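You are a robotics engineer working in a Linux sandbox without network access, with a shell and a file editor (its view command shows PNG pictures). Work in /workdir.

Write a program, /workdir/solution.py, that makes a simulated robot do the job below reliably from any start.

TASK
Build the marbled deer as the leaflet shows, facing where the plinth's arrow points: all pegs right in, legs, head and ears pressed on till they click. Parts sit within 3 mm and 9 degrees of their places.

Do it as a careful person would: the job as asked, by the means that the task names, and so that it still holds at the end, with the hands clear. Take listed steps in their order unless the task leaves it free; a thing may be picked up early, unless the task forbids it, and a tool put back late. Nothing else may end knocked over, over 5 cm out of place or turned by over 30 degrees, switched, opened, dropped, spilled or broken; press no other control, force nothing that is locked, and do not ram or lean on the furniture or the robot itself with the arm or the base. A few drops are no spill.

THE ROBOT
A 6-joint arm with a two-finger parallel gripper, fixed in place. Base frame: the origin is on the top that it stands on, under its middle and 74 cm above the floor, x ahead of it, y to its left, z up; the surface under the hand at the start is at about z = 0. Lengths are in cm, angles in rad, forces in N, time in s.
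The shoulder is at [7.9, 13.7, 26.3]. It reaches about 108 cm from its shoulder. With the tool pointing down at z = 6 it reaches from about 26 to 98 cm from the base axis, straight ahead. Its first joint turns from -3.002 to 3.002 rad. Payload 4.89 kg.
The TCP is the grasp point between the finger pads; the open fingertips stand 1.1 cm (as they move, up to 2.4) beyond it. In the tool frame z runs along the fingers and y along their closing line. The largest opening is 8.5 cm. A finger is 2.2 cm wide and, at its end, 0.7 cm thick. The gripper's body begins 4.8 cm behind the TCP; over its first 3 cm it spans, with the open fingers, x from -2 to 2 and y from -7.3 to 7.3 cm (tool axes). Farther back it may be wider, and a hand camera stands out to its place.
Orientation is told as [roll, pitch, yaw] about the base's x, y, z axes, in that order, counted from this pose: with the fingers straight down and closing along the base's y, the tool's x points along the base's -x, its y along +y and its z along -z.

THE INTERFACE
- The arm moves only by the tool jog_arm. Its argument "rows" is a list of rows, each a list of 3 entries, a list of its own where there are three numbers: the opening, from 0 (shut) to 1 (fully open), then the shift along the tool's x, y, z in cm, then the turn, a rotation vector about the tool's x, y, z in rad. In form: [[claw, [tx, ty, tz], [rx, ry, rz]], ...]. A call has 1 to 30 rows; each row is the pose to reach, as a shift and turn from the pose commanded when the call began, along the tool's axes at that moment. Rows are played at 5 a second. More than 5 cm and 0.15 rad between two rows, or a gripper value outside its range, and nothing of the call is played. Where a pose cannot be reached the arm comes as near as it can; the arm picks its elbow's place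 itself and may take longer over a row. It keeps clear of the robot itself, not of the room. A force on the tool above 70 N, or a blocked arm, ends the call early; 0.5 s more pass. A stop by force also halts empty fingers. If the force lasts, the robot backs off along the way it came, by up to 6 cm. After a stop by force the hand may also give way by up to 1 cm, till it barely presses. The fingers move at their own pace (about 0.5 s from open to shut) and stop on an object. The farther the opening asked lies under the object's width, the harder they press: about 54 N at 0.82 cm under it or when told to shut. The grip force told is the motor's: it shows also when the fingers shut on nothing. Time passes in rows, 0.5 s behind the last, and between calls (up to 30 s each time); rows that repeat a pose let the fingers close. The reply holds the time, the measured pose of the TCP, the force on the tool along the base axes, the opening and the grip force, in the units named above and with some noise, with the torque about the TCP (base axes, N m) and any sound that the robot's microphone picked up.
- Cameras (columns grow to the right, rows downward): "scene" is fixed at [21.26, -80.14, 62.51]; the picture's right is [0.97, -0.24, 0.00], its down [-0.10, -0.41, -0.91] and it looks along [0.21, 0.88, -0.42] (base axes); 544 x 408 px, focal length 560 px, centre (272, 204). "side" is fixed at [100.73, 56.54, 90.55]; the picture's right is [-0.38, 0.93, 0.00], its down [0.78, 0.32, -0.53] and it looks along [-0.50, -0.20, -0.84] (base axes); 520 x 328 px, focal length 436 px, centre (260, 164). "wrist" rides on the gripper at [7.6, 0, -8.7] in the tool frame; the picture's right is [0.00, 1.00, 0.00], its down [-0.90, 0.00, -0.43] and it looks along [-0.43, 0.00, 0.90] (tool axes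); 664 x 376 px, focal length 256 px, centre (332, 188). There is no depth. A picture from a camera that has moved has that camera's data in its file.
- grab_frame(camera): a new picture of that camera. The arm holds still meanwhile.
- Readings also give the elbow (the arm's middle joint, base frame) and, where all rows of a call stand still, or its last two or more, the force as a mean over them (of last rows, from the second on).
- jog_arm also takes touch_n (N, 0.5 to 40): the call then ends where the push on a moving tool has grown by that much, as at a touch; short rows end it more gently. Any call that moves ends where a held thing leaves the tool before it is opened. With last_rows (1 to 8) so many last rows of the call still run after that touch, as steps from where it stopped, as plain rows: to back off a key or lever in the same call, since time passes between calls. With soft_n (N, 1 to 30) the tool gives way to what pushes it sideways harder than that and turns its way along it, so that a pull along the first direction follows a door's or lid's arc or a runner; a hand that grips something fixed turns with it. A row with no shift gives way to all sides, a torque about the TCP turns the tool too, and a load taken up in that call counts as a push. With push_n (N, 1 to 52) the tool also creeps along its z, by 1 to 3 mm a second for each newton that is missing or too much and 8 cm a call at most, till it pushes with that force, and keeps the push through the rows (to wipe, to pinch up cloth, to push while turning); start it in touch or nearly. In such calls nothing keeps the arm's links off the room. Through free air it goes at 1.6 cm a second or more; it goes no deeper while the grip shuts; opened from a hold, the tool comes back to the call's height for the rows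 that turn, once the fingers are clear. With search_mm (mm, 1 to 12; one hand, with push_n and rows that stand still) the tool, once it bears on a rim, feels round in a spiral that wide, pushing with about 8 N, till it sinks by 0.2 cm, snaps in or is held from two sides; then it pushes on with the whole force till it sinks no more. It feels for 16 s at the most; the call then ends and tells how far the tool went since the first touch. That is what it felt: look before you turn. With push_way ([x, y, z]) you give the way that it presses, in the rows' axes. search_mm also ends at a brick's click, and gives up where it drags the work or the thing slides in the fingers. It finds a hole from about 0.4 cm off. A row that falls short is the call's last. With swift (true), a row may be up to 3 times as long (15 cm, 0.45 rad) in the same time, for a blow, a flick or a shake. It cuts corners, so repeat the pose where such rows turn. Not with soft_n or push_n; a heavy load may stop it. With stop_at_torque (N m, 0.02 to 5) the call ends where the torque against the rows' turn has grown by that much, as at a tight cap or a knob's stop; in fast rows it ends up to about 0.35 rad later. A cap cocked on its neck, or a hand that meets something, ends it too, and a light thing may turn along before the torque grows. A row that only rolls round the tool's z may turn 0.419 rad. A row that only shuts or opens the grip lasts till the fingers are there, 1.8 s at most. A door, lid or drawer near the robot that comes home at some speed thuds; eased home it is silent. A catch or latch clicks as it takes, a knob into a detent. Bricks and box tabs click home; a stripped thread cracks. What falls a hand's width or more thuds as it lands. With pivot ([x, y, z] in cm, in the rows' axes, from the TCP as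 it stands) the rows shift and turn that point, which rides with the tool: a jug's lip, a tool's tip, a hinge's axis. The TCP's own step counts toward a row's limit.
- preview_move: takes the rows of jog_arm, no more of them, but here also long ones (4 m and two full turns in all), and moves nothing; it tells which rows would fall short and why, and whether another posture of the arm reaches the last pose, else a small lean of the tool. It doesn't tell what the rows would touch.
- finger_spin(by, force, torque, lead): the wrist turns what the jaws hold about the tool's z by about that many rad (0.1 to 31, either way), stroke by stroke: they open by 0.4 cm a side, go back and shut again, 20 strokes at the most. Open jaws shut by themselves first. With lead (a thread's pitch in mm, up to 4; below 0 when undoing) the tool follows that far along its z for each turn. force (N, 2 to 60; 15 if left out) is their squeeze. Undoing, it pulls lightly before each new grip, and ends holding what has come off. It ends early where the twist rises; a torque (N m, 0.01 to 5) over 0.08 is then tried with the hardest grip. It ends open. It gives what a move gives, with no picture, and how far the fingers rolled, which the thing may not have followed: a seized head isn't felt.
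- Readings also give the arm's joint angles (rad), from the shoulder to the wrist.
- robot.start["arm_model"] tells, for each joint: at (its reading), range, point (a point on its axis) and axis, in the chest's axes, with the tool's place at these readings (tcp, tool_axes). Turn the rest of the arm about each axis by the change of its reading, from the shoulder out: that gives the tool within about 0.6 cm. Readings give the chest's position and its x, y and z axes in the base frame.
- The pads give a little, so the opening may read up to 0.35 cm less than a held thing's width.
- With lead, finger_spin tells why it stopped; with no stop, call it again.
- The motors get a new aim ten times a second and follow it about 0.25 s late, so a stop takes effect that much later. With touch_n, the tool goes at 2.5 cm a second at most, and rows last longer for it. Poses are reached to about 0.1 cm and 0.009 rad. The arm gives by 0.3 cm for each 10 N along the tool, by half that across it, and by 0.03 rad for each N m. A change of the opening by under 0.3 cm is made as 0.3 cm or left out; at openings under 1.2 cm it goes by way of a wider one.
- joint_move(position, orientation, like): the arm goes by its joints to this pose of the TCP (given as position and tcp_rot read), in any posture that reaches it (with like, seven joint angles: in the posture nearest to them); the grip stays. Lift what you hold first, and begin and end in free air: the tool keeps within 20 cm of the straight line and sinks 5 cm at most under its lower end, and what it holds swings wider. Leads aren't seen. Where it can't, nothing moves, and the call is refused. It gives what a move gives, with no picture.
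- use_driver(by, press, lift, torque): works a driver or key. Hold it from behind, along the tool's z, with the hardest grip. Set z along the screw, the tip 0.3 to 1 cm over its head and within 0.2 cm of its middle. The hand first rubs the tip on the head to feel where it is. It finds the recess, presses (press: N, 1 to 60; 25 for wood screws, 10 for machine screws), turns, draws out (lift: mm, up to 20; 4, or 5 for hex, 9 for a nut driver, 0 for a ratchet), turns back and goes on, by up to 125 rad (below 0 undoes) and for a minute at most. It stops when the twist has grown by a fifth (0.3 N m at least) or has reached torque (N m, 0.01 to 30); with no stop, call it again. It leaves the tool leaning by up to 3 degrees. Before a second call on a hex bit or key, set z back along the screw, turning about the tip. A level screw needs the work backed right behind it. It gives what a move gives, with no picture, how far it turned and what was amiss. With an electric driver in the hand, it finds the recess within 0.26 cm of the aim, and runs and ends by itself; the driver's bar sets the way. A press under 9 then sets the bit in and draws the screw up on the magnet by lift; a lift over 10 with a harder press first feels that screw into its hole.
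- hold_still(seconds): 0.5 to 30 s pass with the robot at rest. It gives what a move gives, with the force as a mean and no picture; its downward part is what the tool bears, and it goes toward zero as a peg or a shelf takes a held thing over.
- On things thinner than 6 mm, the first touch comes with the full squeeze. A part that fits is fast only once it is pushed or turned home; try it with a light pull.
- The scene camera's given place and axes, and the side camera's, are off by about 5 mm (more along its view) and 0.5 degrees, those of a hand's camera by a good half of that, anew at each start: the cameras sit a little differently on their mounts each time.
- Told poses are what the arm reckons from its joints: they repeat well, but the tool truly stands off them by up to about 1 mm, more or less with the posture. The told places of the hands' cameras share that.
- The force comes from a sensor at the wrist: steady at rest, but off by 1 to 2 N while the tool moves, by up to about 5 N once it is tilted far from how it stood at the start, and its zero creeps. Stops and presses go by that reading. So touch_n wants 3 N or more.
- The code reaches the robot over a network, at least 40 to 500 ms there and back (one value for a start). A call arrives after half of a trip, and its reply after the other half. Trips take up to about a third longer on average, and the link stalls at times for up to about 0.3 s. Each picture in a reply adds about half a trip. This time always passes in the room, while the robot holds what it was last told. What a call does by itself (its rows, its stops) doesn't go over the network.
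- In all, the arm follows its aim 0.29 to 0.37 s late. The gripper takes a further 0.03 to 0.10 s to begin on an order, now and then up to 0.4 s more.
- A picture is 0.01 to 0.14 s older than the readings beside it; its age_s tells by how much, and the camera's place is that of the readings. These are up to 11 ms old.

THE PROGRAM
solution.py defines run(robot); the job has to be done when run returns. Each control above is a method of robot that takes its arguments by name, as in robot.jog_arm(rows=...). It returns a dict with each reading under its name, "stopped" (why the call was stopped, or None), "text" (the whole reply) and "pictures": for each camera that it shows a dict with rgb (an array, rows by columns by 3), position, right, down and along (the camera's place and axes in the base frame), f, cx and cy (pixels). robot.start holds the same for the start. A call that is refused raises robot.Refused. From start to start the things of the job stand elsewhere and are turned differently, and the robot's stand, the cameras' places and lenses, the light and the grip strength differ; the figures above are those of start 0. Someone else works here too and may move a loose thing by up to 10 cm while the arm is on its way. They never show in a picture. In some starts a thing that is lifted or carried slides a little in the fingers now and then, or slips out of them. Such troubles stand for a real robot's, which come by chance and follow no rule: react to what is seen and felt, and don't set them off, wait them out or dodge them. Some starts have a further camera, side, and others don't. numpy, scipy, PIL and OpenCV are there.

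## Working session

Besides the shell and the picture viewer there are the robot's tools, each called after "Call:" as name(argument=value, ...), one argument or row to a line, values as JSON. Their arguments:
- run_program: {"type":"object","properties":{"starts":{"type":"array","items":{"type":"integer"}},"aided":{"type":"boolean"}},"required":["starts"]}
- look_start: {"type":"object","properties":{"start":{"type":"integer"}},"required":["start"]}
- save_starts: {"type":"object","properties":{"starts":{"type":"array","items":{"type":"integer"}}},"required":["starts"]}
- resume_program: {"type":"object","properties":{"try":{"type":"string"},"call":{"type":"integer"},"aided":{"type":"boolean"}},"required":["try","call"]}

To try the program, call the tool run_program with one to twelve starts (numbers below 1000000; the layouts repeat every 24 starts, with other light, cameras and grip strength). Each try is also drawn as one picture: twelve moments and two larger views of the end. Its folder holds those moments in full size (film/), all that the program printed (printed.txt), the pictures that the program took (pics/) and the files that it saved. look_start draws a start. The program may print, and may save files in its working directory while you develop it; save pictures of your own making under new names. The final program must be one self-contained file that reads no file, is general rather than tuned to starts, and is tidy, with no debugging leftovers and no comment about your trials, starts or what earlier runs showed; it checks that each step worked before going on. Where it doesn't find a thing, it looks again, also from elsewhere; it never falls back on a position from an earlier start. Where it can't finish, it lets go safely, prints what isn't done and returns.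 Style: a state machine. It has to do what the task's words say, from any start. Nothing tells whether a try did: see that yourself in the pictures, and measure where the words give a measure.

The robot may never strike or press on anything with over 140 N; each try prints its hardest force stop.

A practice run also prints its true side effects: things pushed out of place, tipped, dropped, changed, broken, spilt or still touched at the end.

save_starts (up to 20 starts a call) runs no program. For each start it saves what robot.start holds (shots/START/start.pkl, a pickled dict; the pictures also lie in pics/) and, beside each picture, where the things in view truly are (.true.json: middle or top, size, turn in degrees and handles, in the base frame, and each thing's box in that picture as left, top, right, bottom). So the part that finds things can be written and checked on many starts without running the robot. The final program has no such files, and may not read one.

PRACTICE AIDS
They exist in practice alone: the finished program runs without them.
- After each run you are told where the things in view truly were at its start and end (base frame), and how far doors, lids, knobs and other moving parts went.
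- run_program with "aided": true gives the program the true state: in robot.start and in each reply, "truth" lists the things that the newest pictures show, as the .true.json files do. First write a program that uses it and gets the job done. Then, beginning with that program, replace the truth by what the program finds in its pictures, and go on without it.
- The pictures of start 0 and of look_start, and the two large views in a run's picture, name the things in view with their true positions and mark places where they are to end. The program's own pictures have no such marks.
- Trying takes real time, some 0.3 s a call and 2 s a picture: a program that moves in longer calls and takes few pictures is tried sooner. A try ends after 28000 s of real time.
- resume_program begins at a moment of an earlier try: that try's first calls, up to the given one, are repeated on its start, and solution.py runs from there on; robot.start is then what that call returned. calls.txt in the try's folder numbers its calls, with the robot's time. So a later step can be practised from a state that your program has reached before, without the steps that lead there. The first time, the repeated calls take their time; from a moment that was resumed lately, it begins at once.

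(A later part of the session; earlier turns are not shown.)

```bash
cd /workdir/dev/src; cat k_scout.py
```

```text
# ---------------------------------------------------------------- looking round

ON_TABLE = np.array([1.0, 1.0, 0.1, 0.004, 0.004, 0.2])
LOOKOUT_HEIGHT = 45.0
UNKNOWN_GROUND = box((-150, -150, 0), (150, 150, 9.5), "none")
SURE, DOUBTFUL = 0.75, 0.5


class Scout:
    """Moves the hand about, and finds out with its camera how things lie."""

    def __init__(self, robot):
        self.hand, self.table = Hand(robot), Table()
        self.held, self.wary, self.pads = None, True, []

    def balls(self):
        """Balls that fill the open hand, or the hand and what it holds."""
        if self.held is None:
            return hand_balls(FULL_WIDTH)
        return np.r_[hand_balls(self.hand.width), [np.r_[solid.middle, 0.9 * solid.radius] for solid in self.held.solids]]

    def obstacles(self):
        """What the hand has to keep clear of: while it is wary, a part may be anywhere on the table."""
        return self.table.solids() + [UNKNOWN_GROUND] * self.wary

    def travel(self, T, opening=FULL_WIDTH, then=()):
        """Goes to T if there is a free way and the poses after it are in reach, and returns whether it did; empty fingers go to that opening."""
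        hand, empty = self.hand, self.held is None
        poses = route(hand.aim, T, hand_balls(opening) if empty else self.balls(), self.obstacles(), 12.5 * empty)
        if poses is None or not hand.reaches(poses + list(then)):
            log("no way", poses is not None)
            return False
        hand.opening = opening if empty else hand.opening
        hand.go(poses)
        return True

    def rise(self, height):
        """Lifts the hand to at least that height and points it down."""
        here = self.hand.aim
        if here[2, 3] > height - 0.5 and lean(here) < 0.8:
            return
        inward = unit((BASE - here[:3, 3]) * [1, 1, 0]) * np.sign(polar(here[:3, 3])[0] - 55)
        poses = [shifted(upright(here, max(height, here[2, 3]) + up), inward * by) for by in (0, 6, 12, 22) for up in (0, 8, 16)]
        if not any(self.travel(pose) for pose in itertools.compress(poses, clearance(poses, self.balls(), self.obstacles()) > 1.5)):
            self.hand.move(here @ frame(-Z * 2))
            raise NoWay("there is no way up")

    def look(self):
        view = self.hand.look()
        return view.behind(arm_screens(view.holder)[:-1] if self.held is None else [solid.moved(view.holder) for solid in self.held.solids])

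    def look_at(self, place, distance, earlier=(), slant=0.0, screens=(), towards=None):
        """A picture of a place, from another side than the earlier views or along towards."""
        mount = self.hand.camera.mount
        poses, distances, slants = viewpoints(place, distance + np.array([0, 3, 7, 13, 22]), (-0.4, 0, 0.25, 0.5, 0.75), mount)
        gaps = clearance(poses, self.balls(), self.obstacles())
        sights = (poses @ mount)[:, :3, 2]
        cost = 0.25 * np.abs(np.nan_to_num(joints(poses)) - joints(self.hand.aim)).max(1) + 0.15 * (distances - distance) + 1.5 * np.abs(slants - slant)
        for view in earlier:
            cost += 3 * ramp(sights @ unit(place - view.pose[:3, 3]), 0.8, 1.0)
        if towards is not None:
            cost += 6 * (1 - sights @ towards)
        some = sorted(np.flatnonzero(gaps > 1.2), key=lambda i: cost[i])[:60]
        for i in sorted(some, key=lambda i: cost[i] + 4 * hidden_share((poses[i] @ mount)[:3, 3], place, 1.5, screens))[:8]:
            if self.travel(poses[i]):
                return self.look()
        raise NoWay("there is no way to a place to look from")

    # ------------------------------------------------------------ the fixtures

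    def look_round(self, place):
        """Three pictures to all sides from high above a place."""
        hand, views = self.hand, []
        above = upright(frame(place, hand.aim[:3, :3]), LOOKOUT_HEIGHT)
        if np.isnan(joints(above)).any():
            raise Trouble("the plinth seems out of reach")
        hand.go(by_joints(hand.aim, above))
        q = joints(hand.aim)
        for roll in np.array([2.1, 0, -2.1]) * np.sign(q[5] + 1e-6):
            hand.go(by_joints(hand.aim, links(np.r_[q[:5], roll][None])[0][0]))
            views.append(self.look())
        return views + [hand.look_from(name) for name in hand.fixed_cameras]

    def find_fixtures(self):
        """Finds the plinth, the leaflet and the wall; returns the pictures taken."""
        hand, table = self.hand, self.table
        hand.move(shifted(hand.aim, Z * max(LOOKOUT_HEIGHT - hand.aim[2, 3], 0)))
        self.find_pads()
        views = self.look_round(hand.aim[:3, 3])
        place, vote = find_dark_disc(views)
        log("disc", place, vote)
        if vote < 0.4:
            raise Trouble("the plinth is not in sight")
        views = [view for view in views if view.camera is hand.camera] + self.look_round(place)
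        matches = recognise(["plinth"], place, views, [], tries=6)
        leaflet, vote = find_leaflet(views, place)
        log("plinth", matches[0].score, matches[0].pose[:3, 3], "leaflet", leaflet.score, vote)
        if not matches or vote < 0.3:
            raise Trouble("the plinth and the leaflet can't be made out")
        table.plinth, table.leaflet = matches[0].pose, Thing("leaflet", leaflet.pose)
        table.walls = [box((-25, 12, 0), (80, 40, 150), "none").moved(leaflet.pose)]
        for side in (-1, 1):
            views.append(self.look_at(carry(leaflet.pose, (10 * side, 5, 22)), 35, slant=0.6, towards=leaflet.pose[:3, :3] @ unit([0, 1, -0.6])))
        leaflet, vote = find_leaflet(views, place)
        wall, wall_vote = find_wall(views, leaflet.pose)
        log("leaflet", leaflet.score, vote, "wall", wall_vote, twist(leaflet.pose, wall)[[1, 5]])
        table.leaflet.pose = leaflet.pose
        if wall_vote > 0.1:
            table.walls = [box((-150, -0.5, 0), (150, 40, 150), "none").moved(wall)]
        return [view for view in views if view.camera is hand.camera]

    def find_pads(self):
        """Finds roughly where the camera truly sits, from how the pads show in it."""
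        hand, camera, self.pads, found = self.hand, self.hand.camera, [], []
        for width in (2.5, FULL_WIDTH):
            hand.set_opening(width)
            view = hand.look().bare
            view.screens = []
            self.pads.append([pad_shape(hand.width), np.eye(4), [view], [0.01] * 3 + [1e-3] * 3])
        for offset in itertools.product((0, -0.25, 0.25, -0.5, 0.5), (0, -0.3, 0.3), (0, -0.45, 0.45)):
            camera.mount = camera.told @ frame(offset)
            calibrate(camera, [[shape, np.eye(4), views, spread] for shape, _, views, spread in self.pads], (6, 4, 3, 2, 1.5, 1))
            found.append((np.mean([fit(shape, T, views, spread, (1,)).score for shape, T, views, spread in self.pads]), camera.mount))
        camera.mount = max(found, key=lambda entry: entry[0])[1]
        log("pads", max(entry[0] for entry in found), twist(camera.told, camera.mount))

    def calibrate(self, distance, earlier):
        """Finds where the camera truly sits, from the pads and from the plinth seen from all sides."""
        hand, table, views = self.hand, self.table, []
        for slant in (0, 0, 0, 0.4):
            views.append(self.look_at(carry(table.plinth, 1.6 * Z), distance, views, slant, table.surroundings()))
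        screened = [view.behind(table.surroundings()) for view in views + earlier]
        start = recognise(["plinth"], table.plinth[:3, 3], views, table.surroundings(), tries=6, most_views=4)[0].pose
        start = fit(table.deer(), start, screened, ON_TABLE, WIDE).pose
        plinth = [table.deer(), shifted(start, -Z * start[2, 3]), screened, [1, 1, 0.004, 0.003, 0.003, 0.2]]
        calibrate(hand.camera, self.pads + [plinth], NEAR + FINE)
        result = fit(table.deer(), plinth[1], screened, ON_TABLE, FINE)
        log("camera", twist(hand.camera.told, hand.camera.mount), "plinth", result.score, result.pose[:3, 3])
        snap("calib", [(v, table.deer(), result.pose) for v in screened[:4]])
        if result.score < DOUBTFUL:
            raise Trouble("the plinth can't be made out")
        table.plinth = result.pose
        return views

    # ------------------------------------------------------------ the loose things

    def make_out(self, kinds, place, views, screens, **options):
        """The best matches at a place; next to the block or the plinth a part may be raised and turned anyhow."""
        matches = recognise(kinds, place, views, screens, **options)
        for rests, enough in ((raised, 0.9), (tumbled, 0.8)):
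            best = max([match.score for match in matches], default=0)
            if kinds != ["block"] and best < enough and (self.table.is_uneven(place) or rests is tumbled and 0.35 < best < 0.65):
                matches += recognise(kinds, place, views, screens, rests, **options)
        return sorted(matches, key=merit, reverse=True)

    def identify(self, colour, place, views):
        """Notes the thing of that colour at a place, if there is one; adds pictures until two near ones show it."""
        table = self.table
        kinds = sorted({kind for kind in table.wanted() if MAIN_COLOUR[kind] == colour})
        screens, radius = table.solids(), min(SHAPES[kind].radius for kind in kinds)
        for _ in range(2):
            near = [view for view in views if np.linalg.norm(view.pose[:3, 3] - place) < 28 + 2 * radius]
            near = [patch.view for patch in best_patches(place, radius, near, screens, 2)] if near else []
            if len(near) < 2 or unit(place - near[0].pose[:3, 3]) @ unit(place - near[1].pose[:3, 3]) > 0.93:
                views.append(self.look_at(place, 20 + radius, near[:1], screens=screens))
        matches = self.make_out(kinds, place, views, screens)
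        log("spot", colour, place.round(), [(m.kind, round(float(m.score), 2), round(float(m.pose[2, 2]), 1)) for m in matches[:2]])
        if matches and matches[0].score > DOUBTFUL - 0.1:
            table.add(Thing(*matches[0]))

    def sort_out(self, views, tried, least_vote):
        """Goes through the spots of colour that nothing known explains, while things of that colour are missing or in doubt."""
        table, ground = self.table, self.table.ground(0.6)
        for colour in SIGNS:
            while any(MAIN_COLOUR[kind] == colour for kind in table.missing(SURE)):
                needed = least_vote if any(MAIN_COLOUR[kind] == colour for kind in table.missing(DOUBTFUL)) else 0.65
                places = [place for place, vote in find_spots(views, colour, ground, table.explaining(colour)) if vote > needed
                          and all(other != colour or np.linalg.norm((place - where)[:2]) > 2 for other, where in tried)]
                if not places:
                    break
                tried.append((colour, places[0]))
                with contextlib.suppress(NoWay):
                    self.identify(colour, places[0], views)

    def search(self, views, focus, least_vote):
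        """Finds the missing things: in these views, and then in new ones, farther and farther from the focus."""
        table, tried = self.table, []
        places = table.ground(4) + Z
        places = places[np.argsort(np.linalg.norm(places - focus, axis=1))]
        while True:
            self.sort_out(views, tried, least_vote)
            screens = table.solids()
            seen = sum(view.shows(places, screens) * (np.linalg.norm(places - view.pose[:3, 3], axis=1) < 60) for view in views)
            places = places[np.zeros(len(places)) + seen < 2]
            if not len(places) or not table.missing(0):
                return
            log("search", places[0].round(), table.missing(0))
            with contextlib.suppress(NoWay):
                for _ in range(2):
                    views.append(self.look_at(places[0], 32, views[-1:], slant=-0.4, screens=screens))
            places = places[np.linalg.norm(places - places[0], axis=1) > 14]

    def look_again(self, focus, least_vote):
        """Looks round a place anew, forgets the things that have gone from where they were, and finds the missing ones."""
        table, views, gone = self.table, [], []
        self.rise(13)
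        self.wary = True
        for _ in range(3):
            views.append(self.look_at(focus * [1, 1, 0], 33, views, slant=-0.2, screens=table.deer_solids()))
        for thing in list(table.things):
            screens = table.solids(thing)
            patches = best_patches(thing.place, thing.shape.radius + 2, views, screens, 2)
            if len(patches) == 2 and np.linalg.norm((thing.place - focus)[:2]) < 25:
                result = refine(thing.kind, thing.pose, [patch.view for patch in patches], screens, FINE)
                if judge(thing.kind, result, patches).score < 0.45:
                    log("gone", thing.kind)
                    table.things.remove(thing)
                    gone.append(Thing(thing.kind, thing.pose, 0.0))
        self.search(views, focus, least_vote)
        for thing in gone:
            table.add(thing)
        self.wary = False

    def inspect(self, part):
        """Looks closely at a loose part until it is clear what it is and how it lies; returns the pictures."""
        table, place = self.table, part.place
        screens, distance = table.solids(part), 12.5 + 0.9 * part.shape.radius
        kinds = sorted({kind for kind in table.wanted() if MAIN_COLOUR[kind] == MAIN_COLOUR[part.kind]} | {part.kind})
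        views = [self.look_at(place, distance, screens=screens)]
        if part.score > DOUBTFUL and refine(part.kind, part.pose, views, screens, WIDE).score < 0.3:
            table.things.remove(part)
            raise Trouble(f"the {part.kind} is no longer where it was")
        hints, front = [part], heading(part.pose[:3, 1] if abs(part.pose[2, 1]) < 0.7 else part.pose[:3, 0])
        for side in (None, front, front + np.pi, front + np.pi / 2):
            towards = None if side is None else turn(Z * side) @ unit([1, 0, -0.7])
            views.append(self.look_at(place, distance, views, 0.3 if side is None else 0.6, screens, towards))
            matches = self.make_out(kinds, place, views, screens, most_views=len(views), hints=hints)
            best = matches[0] if matches else Match(part.kind, part.pose, 0.0)
            rivals = [match for match in matches if differ(match, best)][:1]
            log("inspect", best.kind, best.score, best.pose[2].round(2), [(m.kind, round(float(m.score), 2), round(float(m.pose[2, 2]), 1)) for m in rivals])
            if best.score < 0.3 or best.score > SURE and all((merit(best) - merit(rival)) * len(views) > 0.16 for rival in rivals):
                break
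            hints = [best] + rivals
        snap("inspect", [(v, SHAPES[best.kind], best.pose, screens) for v in views])
        table.things.remove(part)
        if best.score < DOUBTFUL:
            raise Trouble(f"the {part.kind} can't be made out where it was")
        part.kind, part.pose, part.score = best.kind, best.pose, 1 + best.score
        table.add(part)
        return views
```

```bash
cd /workdir/dev/src; sed -n 1,230p l_builder.py
```

```text
# ---------------------------------------------------------------- the builder

AS_GRIPPED = np.array([0.025, 0.025, 0.025, 0.03, 0.015, 0.04])
IN_HAND = np.array([0.1, 0.03, 0.1, 0.04, 0.1, 0.08])
SLID_IN_HAND = np.array([0.4, 0.05, 0.4, 0.12, 0.3, 0.15])
ARM_ERROR = np.array([0.08, 0.08, 0.06, 0.003, 0.003, 0.004])
PLAY_IN_FIT = np.array([0.06, 0.06, 0.05, 0.015, 0.015, 0.03])
LOOSE_IN_FIT = np.array([0.3, 0.3, 0.3, 0.1, 0.1, 0.1])
GIVE, ENTERED = 0.025, 0.22
MOST_TROUBLES, MOST_GRIPS, MOST_PROBES = 12, 12, 14


class Builder(Scout):
    """The state machine: each state does one thing, checks it, and returns the next state."""

    def __init__(self, robot):
        super().__init__(robot)
        self.ready = self.engaged = False
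        self.step = self.part = self.grasp = self.gripped = self.seat = self.stop = self.focus = None
        self.options, self.views, self.failed, self.unsure = [], [], [], set()
        self.troubles, self.grips, self.presses = Counter(), Counter(), Counter()
        self.aims = self.reviews = self.clicks_at_grip = 0

    def run(self, state):
        while state is not None:
            try:
                state = state()
            except Exception as trouble:
                name = self.step.name if self.step else "survey"
                print(f"{name}: {trouble}")
                log("TROUBLE", state.__name__, trouble if isinstance(trouble, Trouble) else _tb.format_exc()[-600:])
                self.troubles[name] += 1
                state = None if state == self.finish else self.recover if self.troubles[name] < MOST_TROUBLES else self.finish
        left = [step.name for step in STEPS if step.name not in self.table.built or step.name in self.unsure]
        print("Not done: " + ", ".join(left) if left else "The deer is built.")

    # ------------------------------------------------------------ states

    def survey(self):
        table = self.table
        views = self.find_fixtures()
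        around = self.calibrate(21, [])
        self.focus = table.plinth[:3, 3]
        self.search(views + around, self.focus, 0.45)
        if table.missing(0):
            self.look_again(self.focus, 0.3)
        self.wary = False
        self.calibrate(16, around)
        self.ready = True
        return self.choose

    def choose(self):
        """Takes up the next step of the leaflet, and the part that is to go in."""
        table = self.table
        step = next((step for step in STEPS if step.name not in table.built), None)
        if step is None:
            return self.review
        keep(self, step.name)
        if step is not self.step:
            self.step, self.failed = step, []
            log("=====", step.name, round(_time.time() - _STATE['t0']))
        if self.grips[step.name] >= MOST_GRIPS:
            return self.finish
        parts = [part for part in table.like(step.kind) if part.kind == step.kind or part.score < 1 or self.troubles[step.name] % 3 == 2]
        if not parts:
            raise Trouble(f"the {step.kind} is not in sight")
        parts.sort(key=lambda part: (part.kind != step.kind, part.snags, np.linalg.norm(part.place - table.plinth[:3, 3])))
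        self.part = parts[0]
        return self.examine

    def examine(self):
        self.focus = self.part.place
        self.views = self.inspect(self.part)
        return self.plan if self.part.kind == self.step.kind else self.choose

    def plan(self):
        """Finds a grasp that takes the part straight to its seat, or else to a place to take it anew."""
        part, step, table = self.part, self.step, self.table
        solids, level = table.solids(part), underside(part.kind, part.pose)
        for spare in (False, True):
            options = [grasp._replace(cost=grasp.cost + 1.5 * sum(likeness_of(grasp, other) for other in self.failed))
                       for grasp in grasps(part.kind) if spare or grasp.cost < SPARE]
            to_pick = pick_costs(options, shifted(part.pose, -Z * level * (level < 0.25)), solids)
            to_seat = seat_costs(options, table.seat(step), step, solids)
            self.options, self.stop = ranked(options, own_costs(options) + to_pick + to_seat), None
            direct = self.options[0].cost if self.options else np.inf
            if direct < 5 + part.stopovers:
                return self.pick
        cost, pose, firsts = stopover(part, options, to_pick, to_seat, table.free_spots(part), solids)
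        log("stopover", direct, cost, pose is not None and pose[2].round(2))
        if cost + 2 * part.stopovers < direct:
            self.options, self.stop = firsts, pose
        return self.pick if self.options and (len(self.failed) < 3 or direct < 4) else self.nudge

    def nudge(self):
        """Pushes a part that can't be grasped as it lies to where there is more room."""
        hand, part, table = self.hand, self.part, self.table
        self.grips[self.step.name] += 1
        part.snags += 1
        for pose, shift in itertools.islice(shoves(part, table.solids(part), table.plinth[:3, 3]), 6):
            if self.travel(pose @ frame(-Z * 4), SHOVE_WIDTH, [pose, shifted(pose, shift)]):
                break
        else:
            raise Trouble(f"the {part.kind} can be neither grasped nor pushed as it lies")
        log("nudge", shift, lean(pose))
        hand.settle(pose @ frame(-Z * 4))
        self.engaged, start = True, pose[:3, 3]
        if not hand.feel((pose - hand.aim)[:3, 3], 5, 0.25) or apart(hand.pose, pose)[0] < 0.3:
            hand.feel(shift, 8, 0.4)
            part.pose = shifted(part.pose, unit(shift) * max((hand.pose[:3, 3] - start) @ unit(shift) - 1.0, 0))
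            hand.move(shifted(hand.aim, -0.3 * unit(shift)))
        self.withdraw()
        part.score, self.failed = 0.0, []
        return self.examine

    def pick(self):
        hand = self.hand
        self.part.snags += 1
        self.grip(self.part, self.options, self.table.solids(self.part))
        self.table.things.remove(self.part)
        hand.move(shifted(hand.aim, Z * 3), 0.5)
        self.views = [self.look()]
        self.find_in_hand(self.views[0])
        self.aims = 0
        return self.aim if self.stop is None else self.set_down

    def set_down(self):
        hand, part = self.hand, self.part
        self.carry_to(shifted(self.stop @ inverse(self.held.pose), Z * 2.5))
        self.find_in_hand(self.look())
        hand.settle(shifted(self.stop @ inverse(self.held.pose), Z * 0.5))
        hand.feel(-Z * 0.7, 3.5, 0.06)
        part.pose, part.score, part.snags, part.stopovers = hand.pose @ self.held.pose, 0.0, 0, part.stopovers + 1
        self.table.things.append(part)
        self.let_go()
        self.failed = []
        return self.examine

    def aim(self):
        """Brings the part before its seat, and measures the part and the seat from there."""
        hand, step, table = self.hand, self.step, self.table
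        self.seat = table.seat(step)
        self.carry_to(self.hand_at(step.depth + 2.0))
        views = []
        before = hand.aim
        for pose in self.seat_viewpoints():
            hand.go(straight(hand.aim, before) + straight(before, pose))
            views.append(self.look())
        self.find_in_hand(views[-1])
        self.find_seat(views)
        hand.go(straight(hand.aim, before) + straight(before, self.hand_at(step.depth + 2.0)))
        hand.settle(self.hand_at(step.depth + 0.5))
        views.append(self.look())
        self.find_in_hand(views[-1])
        self.find_seat(views)
        if clearance(self.hand_at(0), hand_balls(hand.width), table.solids())[0] < -0.25:
            raise Trouble(f"the {step.kind} sits so in the fingers that they would be in the way")
        return self.insert

    def insert(self):
        """Feels for the socket, where it was seen and then round about, and slides the part in."""
        hand, step = self.hand, self.step
        hand.settle(self.hand_at(step.depth + 0.35))
        rim = self.slide_in()
        for shift in self.probes(rim - step.depth):
            if self.short_of() < rim - ENTERED:
                break
            hand.move(shifted(hand.aim, self.way() * (self.short_of() - rim - 0.3)), 0.3)
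            hand.settle(shifted(self.hand_at(rim + 0.3), shift))
            log("probe", shift @ self.seat[:3, :3])
            self.slide_in(rim)
        if self.short_of() > (rim - ENTERED if step.clicks else step.depth / 2):
            self.aims += 1
            hand.move(shifted(hand.aim, self.way() * (self.short_of() - step.depth - 2.0)), 0.3)
            if self.aims < 3:
                return self.aim
            raise Trouble(f"the {step.name} does not go in")
        self.unsure.add(step.name)
        self.table.built[step.name] = self.table.built[step.onto] @ step.seat
        return self.push_home

    def push_home(self):
        """Presses a part that clicks until it does, and lets go."""
        hand, step = self.hand, self.step
        before = self.clicks_at_grip
        for force in (20, 30, 38, 45, 52) if step.clicks else ():
            if hand.clicks == before:
                hand.push(self.way(), force, 12)
                log("push", force, self.short_of())
        if hand.clicks > before or not step.clicks:
            self.unsure.discard(step.name)
        self.let_go()
        return self.check

    def check(self):
        """Measures how the part sits."""
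        step, table = self.step, self.table
        place, views = carry(table.seat(step), SHAPES[step.kind].middle), [self.look()]
        screens = table.surroundings() + table.deer_solids(step.name)
        for slant in (0.5, 0.6, 0.3):
            views.append(self.look_at(place, 14 + SHAPES[step.kind].radius, views, slant, screens))
            result = self.measure(step, views)
            if result.score > SURE and self.sits_well(step, result):
                break
        return self.settle_up(step, result) or self.choose

    def press(self):
        """Takes hold of a part that is not right in, and pushes it home."""
        step, table = self.step, self.table
        self.presses[step.name] += 1
        self.seat = table.seat(step)
        part, solids = Thing(step.kind, table.plinth @ table.built[step.name]), table.surroundings() + table.deer_solids(step.name)
        options = grasps(step.kind)
        costs = own_costs(options) + sum(seat_costs(options, pose, step, solids, False) for pose in (part.pose, self.seat))
        self.grip(part, ranked(options, costs), solids)
        self.slide_in(step.depth)
        return self.push_home

    def review(self):
        """Looks at the deer from all sides, and goes back to any part that has shifted."""
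        table, views = self.table, []
        self.reviews += 1
        for side in np.arange(4) * np.pi / 2 + np.pi / 4:
            towards = table.plinth[:3, :3] @ turn(Z * side) @ unit([1, 0, -0.6])
            with contextlib.suppress(NoWay):
                views.append(self.look_at(carry(table.plinth, 13 * Z), 25, views, 0.7, table.surroundings(), towards))
        for step in STEPS:
            if self.reviews < 4 and not step.clicks and all(other.onto != step.name for other in STEPS):
                result = self.measure(step, views)
                state = self.settle_up(step, result) if result.seen > 60 else None
```

```bash
cd /workdir/dev/src; sed -n 231,460p l_builder.py
```

```text
                if state:
                    self.step = step
                    return state
        return self.finish

    def recover(self):
        """Frees the hand after a trouble, and finds out how things lie now."""
        hand, table = self.hand, self.table
        if not self.ready:
            table.things = []
            return self.survey
        if self.grasp is not None:
            self.failed.append(self.grasp)
        if self.held is not None and hand.holds and self.step.name not in table.built:
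            self.lay_aside()
        if self.held is not None:
            self.focus = hand.pose[:3, 3]
        if self.grasp is not None:
            self.let_go()
        if self.engaged:
            self.withdraw()
        self.look_again(self.focus, 0.45 if self.troubles[self.step.name] < 3 else 0.3)
        return self.check if self.step.name in table.built and self.step.name in self.unsure else self.choose

    def finish(self):
        """Leaves the hand empty, open and clear."""
        if self.held is not None and self.hand.holds:
            with contextlib.suppress(Trouble):
                self.lay_aside()
        if self.grasp is not None:
            self.let_go()
        self.rise(38)

    # ------------------------------------------------------------ holding a part

    def grip(self, part, options, screens):
        """Closes the fingers on a part, with the first of these grasps that the hand can get to."""
        hand = self.hand
        self.grips[self.step.name] += 1
        for grasp in options[:12]:
            opening = min(grasp.width + PICK_PLAY, FULL_WIDTH)
            if self.travel(part.pose @ grasp.hand @ frame(-Z * 4), opening, [part.pose @ grasp.hand]):
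                break
        else:
            raise NoWay(f"there is no way to the {part.kind}")
        log("grasp", round(grasp.cost, 1), "width", grasp.width, "line", grasp.hand[:3, 1].round(1), "along", grasp.hand[:3, 2].round(1), "lean", lean(hand.aim))
        view = self.look()
        result = fit(part.shape, part.pose, [view], [0.1, 0.1, 0.02, 0.01, 0.01, 0.02], NEAR, screens)
        log("before grip", result.score, result.seen, twist(part.pose, result.pose)[:3])
        snap("pregrasp", [(view, part.shape, result.pose, screens)])
        if result.score < 0.4 and result.seen > 20:
            raise Trouble(f"the {part.kind} is no longer where it was")
        part.pose = result.pose
        goal = part.pose @ grasp.hand
        hand.settle(goal @ frame(-Z * 4))
        self.grasp = grasp
        low = tip_height(goal, grasp.width) < 0.25
        goal = shifted(goal, Z * (0.25 - tip_height(goal, grasp.width)) * low)
        if hand.feel((goal - hand.aim)[:3, 3], 6, 0.25) and apart(hand.pose, goal)[0] > 0.2:
            raise Trouble(f"the fingers met something on their way round the {part.kind}")
        if low:
            hand.touch_down(grasp.width)
        self.clicks_at_grip = hand.clicks
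        hand.set_opening(grasp.width - 1.0, gently=True)
        log("gripped", hand.width - grasp.width)
        if not -0.45 < hand.width - grasp.width < 0.25:
            raise Trouble(f"the fingers did not close on the {part.kind} as they should")
        inside = inverse(hand.pose) @ part.pose
        self.gripped = shifted(inside, -Y * carry(inside, grasp.centre)[1])
        self.held = Thing(part.kind, self.gripped)

    def find_in_hand(self, view):
        """Measures how the part sits in the fingers: much as it was gripped, unless it is seen to have slid."""
        held, pivot = self.held, self.grasp.centre
        deer = self.table.deer([name for name in self.table.built if name != self.step.name]).moved(self.table.plinth)
        views = [view.bare.behind(deer.moved(inverse(view.holder)).solids)]
        if not self.hand.holds:
            raise Trouble(f"the {held.kind} is no longer in the fingers")
        best = fit(held.shape, self.gripped, views, AS_GRIPPED, NEAR + FINE, pivot=pivot)
        slid = fit(held.shape, best.pose, views, IN_HAND, NEAR + FINE, prior=self.gripped, pivot=pivot)
        if slid.score < 0.85:
            moves = [frame(way * by) for way in (X, Z) for by in (-0.5, 0, 0.5)][1:] + [frame(axes=Y * by) for by in (-0.3, 0.3)]
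            far = max((fit(held.shape, move @ self.gripped, views, SLID_IN_HAND, WIDE, pivot=pivot) for move in moves), key=lambda other: other.score)
            slid = far if far.score > slid.score + (0.05 if slid.score < 0.6 else 0.12) else slid
        shift, angle = apart(self.gripped @ frame(pivot), best.pose @ frame(pivot))
        log("in hand", best.score, slid.score, *[np.r_[carry(T, pivot) - carry(self.gripped, pivot), Rotation.from_matrix(T[:3, :3] @ self.gripped[:3, :3].T).as_rotvec()].round(2) for T in (best.pose, slid.pose)])
        if slid.score > best.score + (-0.02 if shift > 0.13 or angle > 0.1 else 0.1):
            log("SLID")
            best, self.gripped = slid, slid.pose
        snap("inhand", [(views[-1], held.shape, best.pose)])
        if best.score < DOUBTFUL - 0.1:
            raise Trouble(f"the {held.kind} can't be made out in the fingers")
        held.pose = best.pose

    def carry_to(self, pose):
        if not self.travel(pose):
            raise NoWay(f"there is no way to carry the {self.held.kind}")

    def lay_aside(self):
        """Lowers what the fingers hold onto a free place on the table."""
        hand = self.hand
        height = 2.5 + 2 * self.held.shape.radius
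        poses = [upright(frame(spot, turn(Z * yaw) @ hand.aim[:3, :3]), height) for spot in self.table.free_spots() for yaw in (0, 1.6, -1.6)]
        if not any(self.travel(pose) for pose in poses):
            raise NoWay(f"there is no place to lay the {self.held.kind} aside")
        hand.feel(Z * (tip_reach(hand.width) + 0.2 - height), 4, 0.2)

    def let_go(self):
        hand = self.hand
        hand.set_opening(max(min(self.grasp.width + RELEASE_PLAY, FULL_WIDTH), hand.opening), gently=True)
        self.held = self.grasp = None
        self.withdraw()

    def withdraw(self):
        self.engaged = False
        self.hand.move(self.hand.aim @ frame(-Z * 4), 0.6)

    # ------------------------------------------------------------ fitting a part

    def way(self):
        return self.seat[:3, :3] @ self.step.way

    def hand_at(self, out):
        """The hand's pose with the held part so far out from its seat."""
        return shifted(self.seat, -self.way() * out) @ inverse(self.held.pose)

    def short_of(self):
        """How far the held part still is from its seat."""
        return (self.hand_at(0) - self.hand.pose)[:3, 3] @ self.way()

    def seat_viewpoints(self):
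        """Two poses a little to the sides of the hand's, from which the most shows of the deer round the seat."""
        table, here, view = self.table, self.hand.aim, self.views[-1]
        sides = [sign * here[:3, axis] for axis in (0, 1) for sign in (-1, 1)]
        poses = [shifted(here, side * far + Z * up) for side in sides for far in (3, 5.5) for up in (0.5, 3)]
        gaps = [clearance(straight(here, pose, 1.0), self.balls(), table.solids()).min() for pose in poses]
        poses = [pose for pose, gap in zip(poses, gaps) if gap > min(0.6, max(gaps) - 0.1)]
        middle, shown = carry(inverse(table.plinth) @ self.seat, self.held.shape.middle), []
        for pose in poses:
            edges = outline(table.deer(), table.plinth, view.moved(pose @ inverse(view.holder)), table.surroundings())
            shown.append(np.exp(-np.linalg.norm(edges.points - middle, axis=1) / 3).sum() + 1)
        first = poses[np.argmax(shown)]
        return first, poses[np.argmax([count * apart(pose, first)[0] for pose, count in zip(poses, shown)])]

    def find_deer(self, views, without=None, screens=()):
        """The plinth's pose as the arm reckons it in these views."""
        table = self.table
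        shape = table.deer([name for name in table.built if name != without])
        return fit(shape, table.plinth, views, ARM_ERROR, NEAR, table.surroundings() + list(screens), slack=0.07)

    def find_seat(self, views):
        table, step = self.table, self.step
        whole = self.find_deer(views)
        log("deer", whole.score, whole.seen, twist(table.plinth, whole.pose))
        if whole.score < DOUBTFUL:
            raise Trouble("the deer is not as it should be")
        onto = whole.pose @ table.built[step.onto]
        if step.onto != "plinth":
            others = table.deer([name for name in table.built if name != step.onto]).moved(whole.pose).solids
            onto = fit(SHAPES[KINDS[step.onto]], onto, views, PLAY_IN_FIT, FINE, table.surroundings() + others).pose
        snap("seat", [(v, SHAPES[KINDS[step.onto]], onto, table.deer_solids(step.onto)) for v in views[-1:]])
        self.seat = onto @ step.seat

    def probes(self, early):
        """Shifts at which to feel for a socket whose rim was met that early, likeliest first: a picture tells least along its line of sight."""
        hand, way = self.hand, self.way()
        sight = hand.pose[:3, :3] @ unit(self.held.place - hand.camera.mount[:3, 3])
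        doubt = np.linalg.inv(0.08 ** 2 * np.eye(3) + 0.15 ** 2 * np.outer(sight, sight))
        across = self.seat[:3, :3].T[np.abs(self.step.way) < 0.5]
        shifts = [0.16 * np.array(cell) @ across for cell in itertools.product(range(-3, 4), repeat=2) if any(cell)]
        return sorted(shifts, key=lambda shift: (way * early - shift) @ doubt @ (way * early - shift))[:MOST_PROBES]

    def slide_in(self, rim=None):
        """Feels the held part along its way, harder while it seems to go in; returns how far from the seat the socket's rim lies."""
        hand, step, way = self.hand, self.step, self.way()
        free, near = hand.rest(), 0.35 if step.clicks else 0.12
        for force in (4, 7, 10, 13) if way[2] < -0.5 else (3.5, 5, 6.5, 8):
            hand.feel(way * max((self.hand_at(-0.25) - hand.aim)[:3, 3] @ way, 0.1), force, 0.08)
            felt, short = hand.rest() - free, self.short_of()
            rim = rim or max(short, step.depth - 0.1)
            log("touch", force, short, felt @ self.seat[:3, :3])
            if short < near or hand.clicks > self.clicks_at_grip or force > 4 and short > rim - 0.05:
                break
            aside = felt - way * (felt @ way)
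            hand.move(shifted(hand.aim, np.clip(GIVE * aside, -0.1, 0.1)))
        return rim

    def measure(self, step, views):
        """How a built part sits: its pose in the plinth's axes."""
        table, shape = self.table, SHAPES[step.kind]
        whole = self.find_deer(views, step.name, shape.moved(table.seat(step)).solids)
        seat = whole.pose @ table.built[step.onto] @ step.seat
        screens = table.surroundings() + table.deer([name for name in table.built if name != step.name]).moved(whole.pose).solids
        best = fit(shape, seat, views, LOOSE_IN_FIT, NEAR + FINE, screens)
        for out in (0.5, 1.0, 1.5) if best.score < SURE else ():
            other = fit(shape, seat @ frame(-step.way * out), views, 2 * LOOSE_IN_FIT, WIDE, screens)
            best = other if other.score > best.score + 0.1 else best
        log("CHECK", step.name, best.score, best.seen, twist(seat, best.pose), "deer", whole.score)
        snap("check", [(v, shape, best.pose, screens) for v in views[-2:]])
        return best._replace(pose=inverse(whole.pose) @ best.pose)

    def sits_well(self, step, result):
        middle = frame(SHAPES[step.kind].middle)
        off = twist(self.table.built[step.onto] @ step.seat @ middle, result.pose @ middle)
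        return -off[:3] @ step.way < 0.2 or step.clicks and step.name not in self.unsure

    def settle_up(self, step, result):
        """Notes how a part was found to sit; returns the state that puts it right, if it needs that."""
        table = self.table
        if result.score < DOUBTFUL - 0.1 and (step.name in self.unsure or not step.clicks):
            del table.built[step.name]
            self.step, self.focus = step, table.plinth[:3, 3]
            raise Trouble(f"the {step.name} is not in its place")
        if result.score > DOUBTFUL:
            table.built[step.name] = result.pose
        if not self.sits_well(step, result):
            self.unsure.add(step.name)
        return self.press if step.name in self.unsure and self.presses[step.name] < 3 else None


def run(robot):
    builder = Builder(robot)
    builder.run(builder.survey)
```

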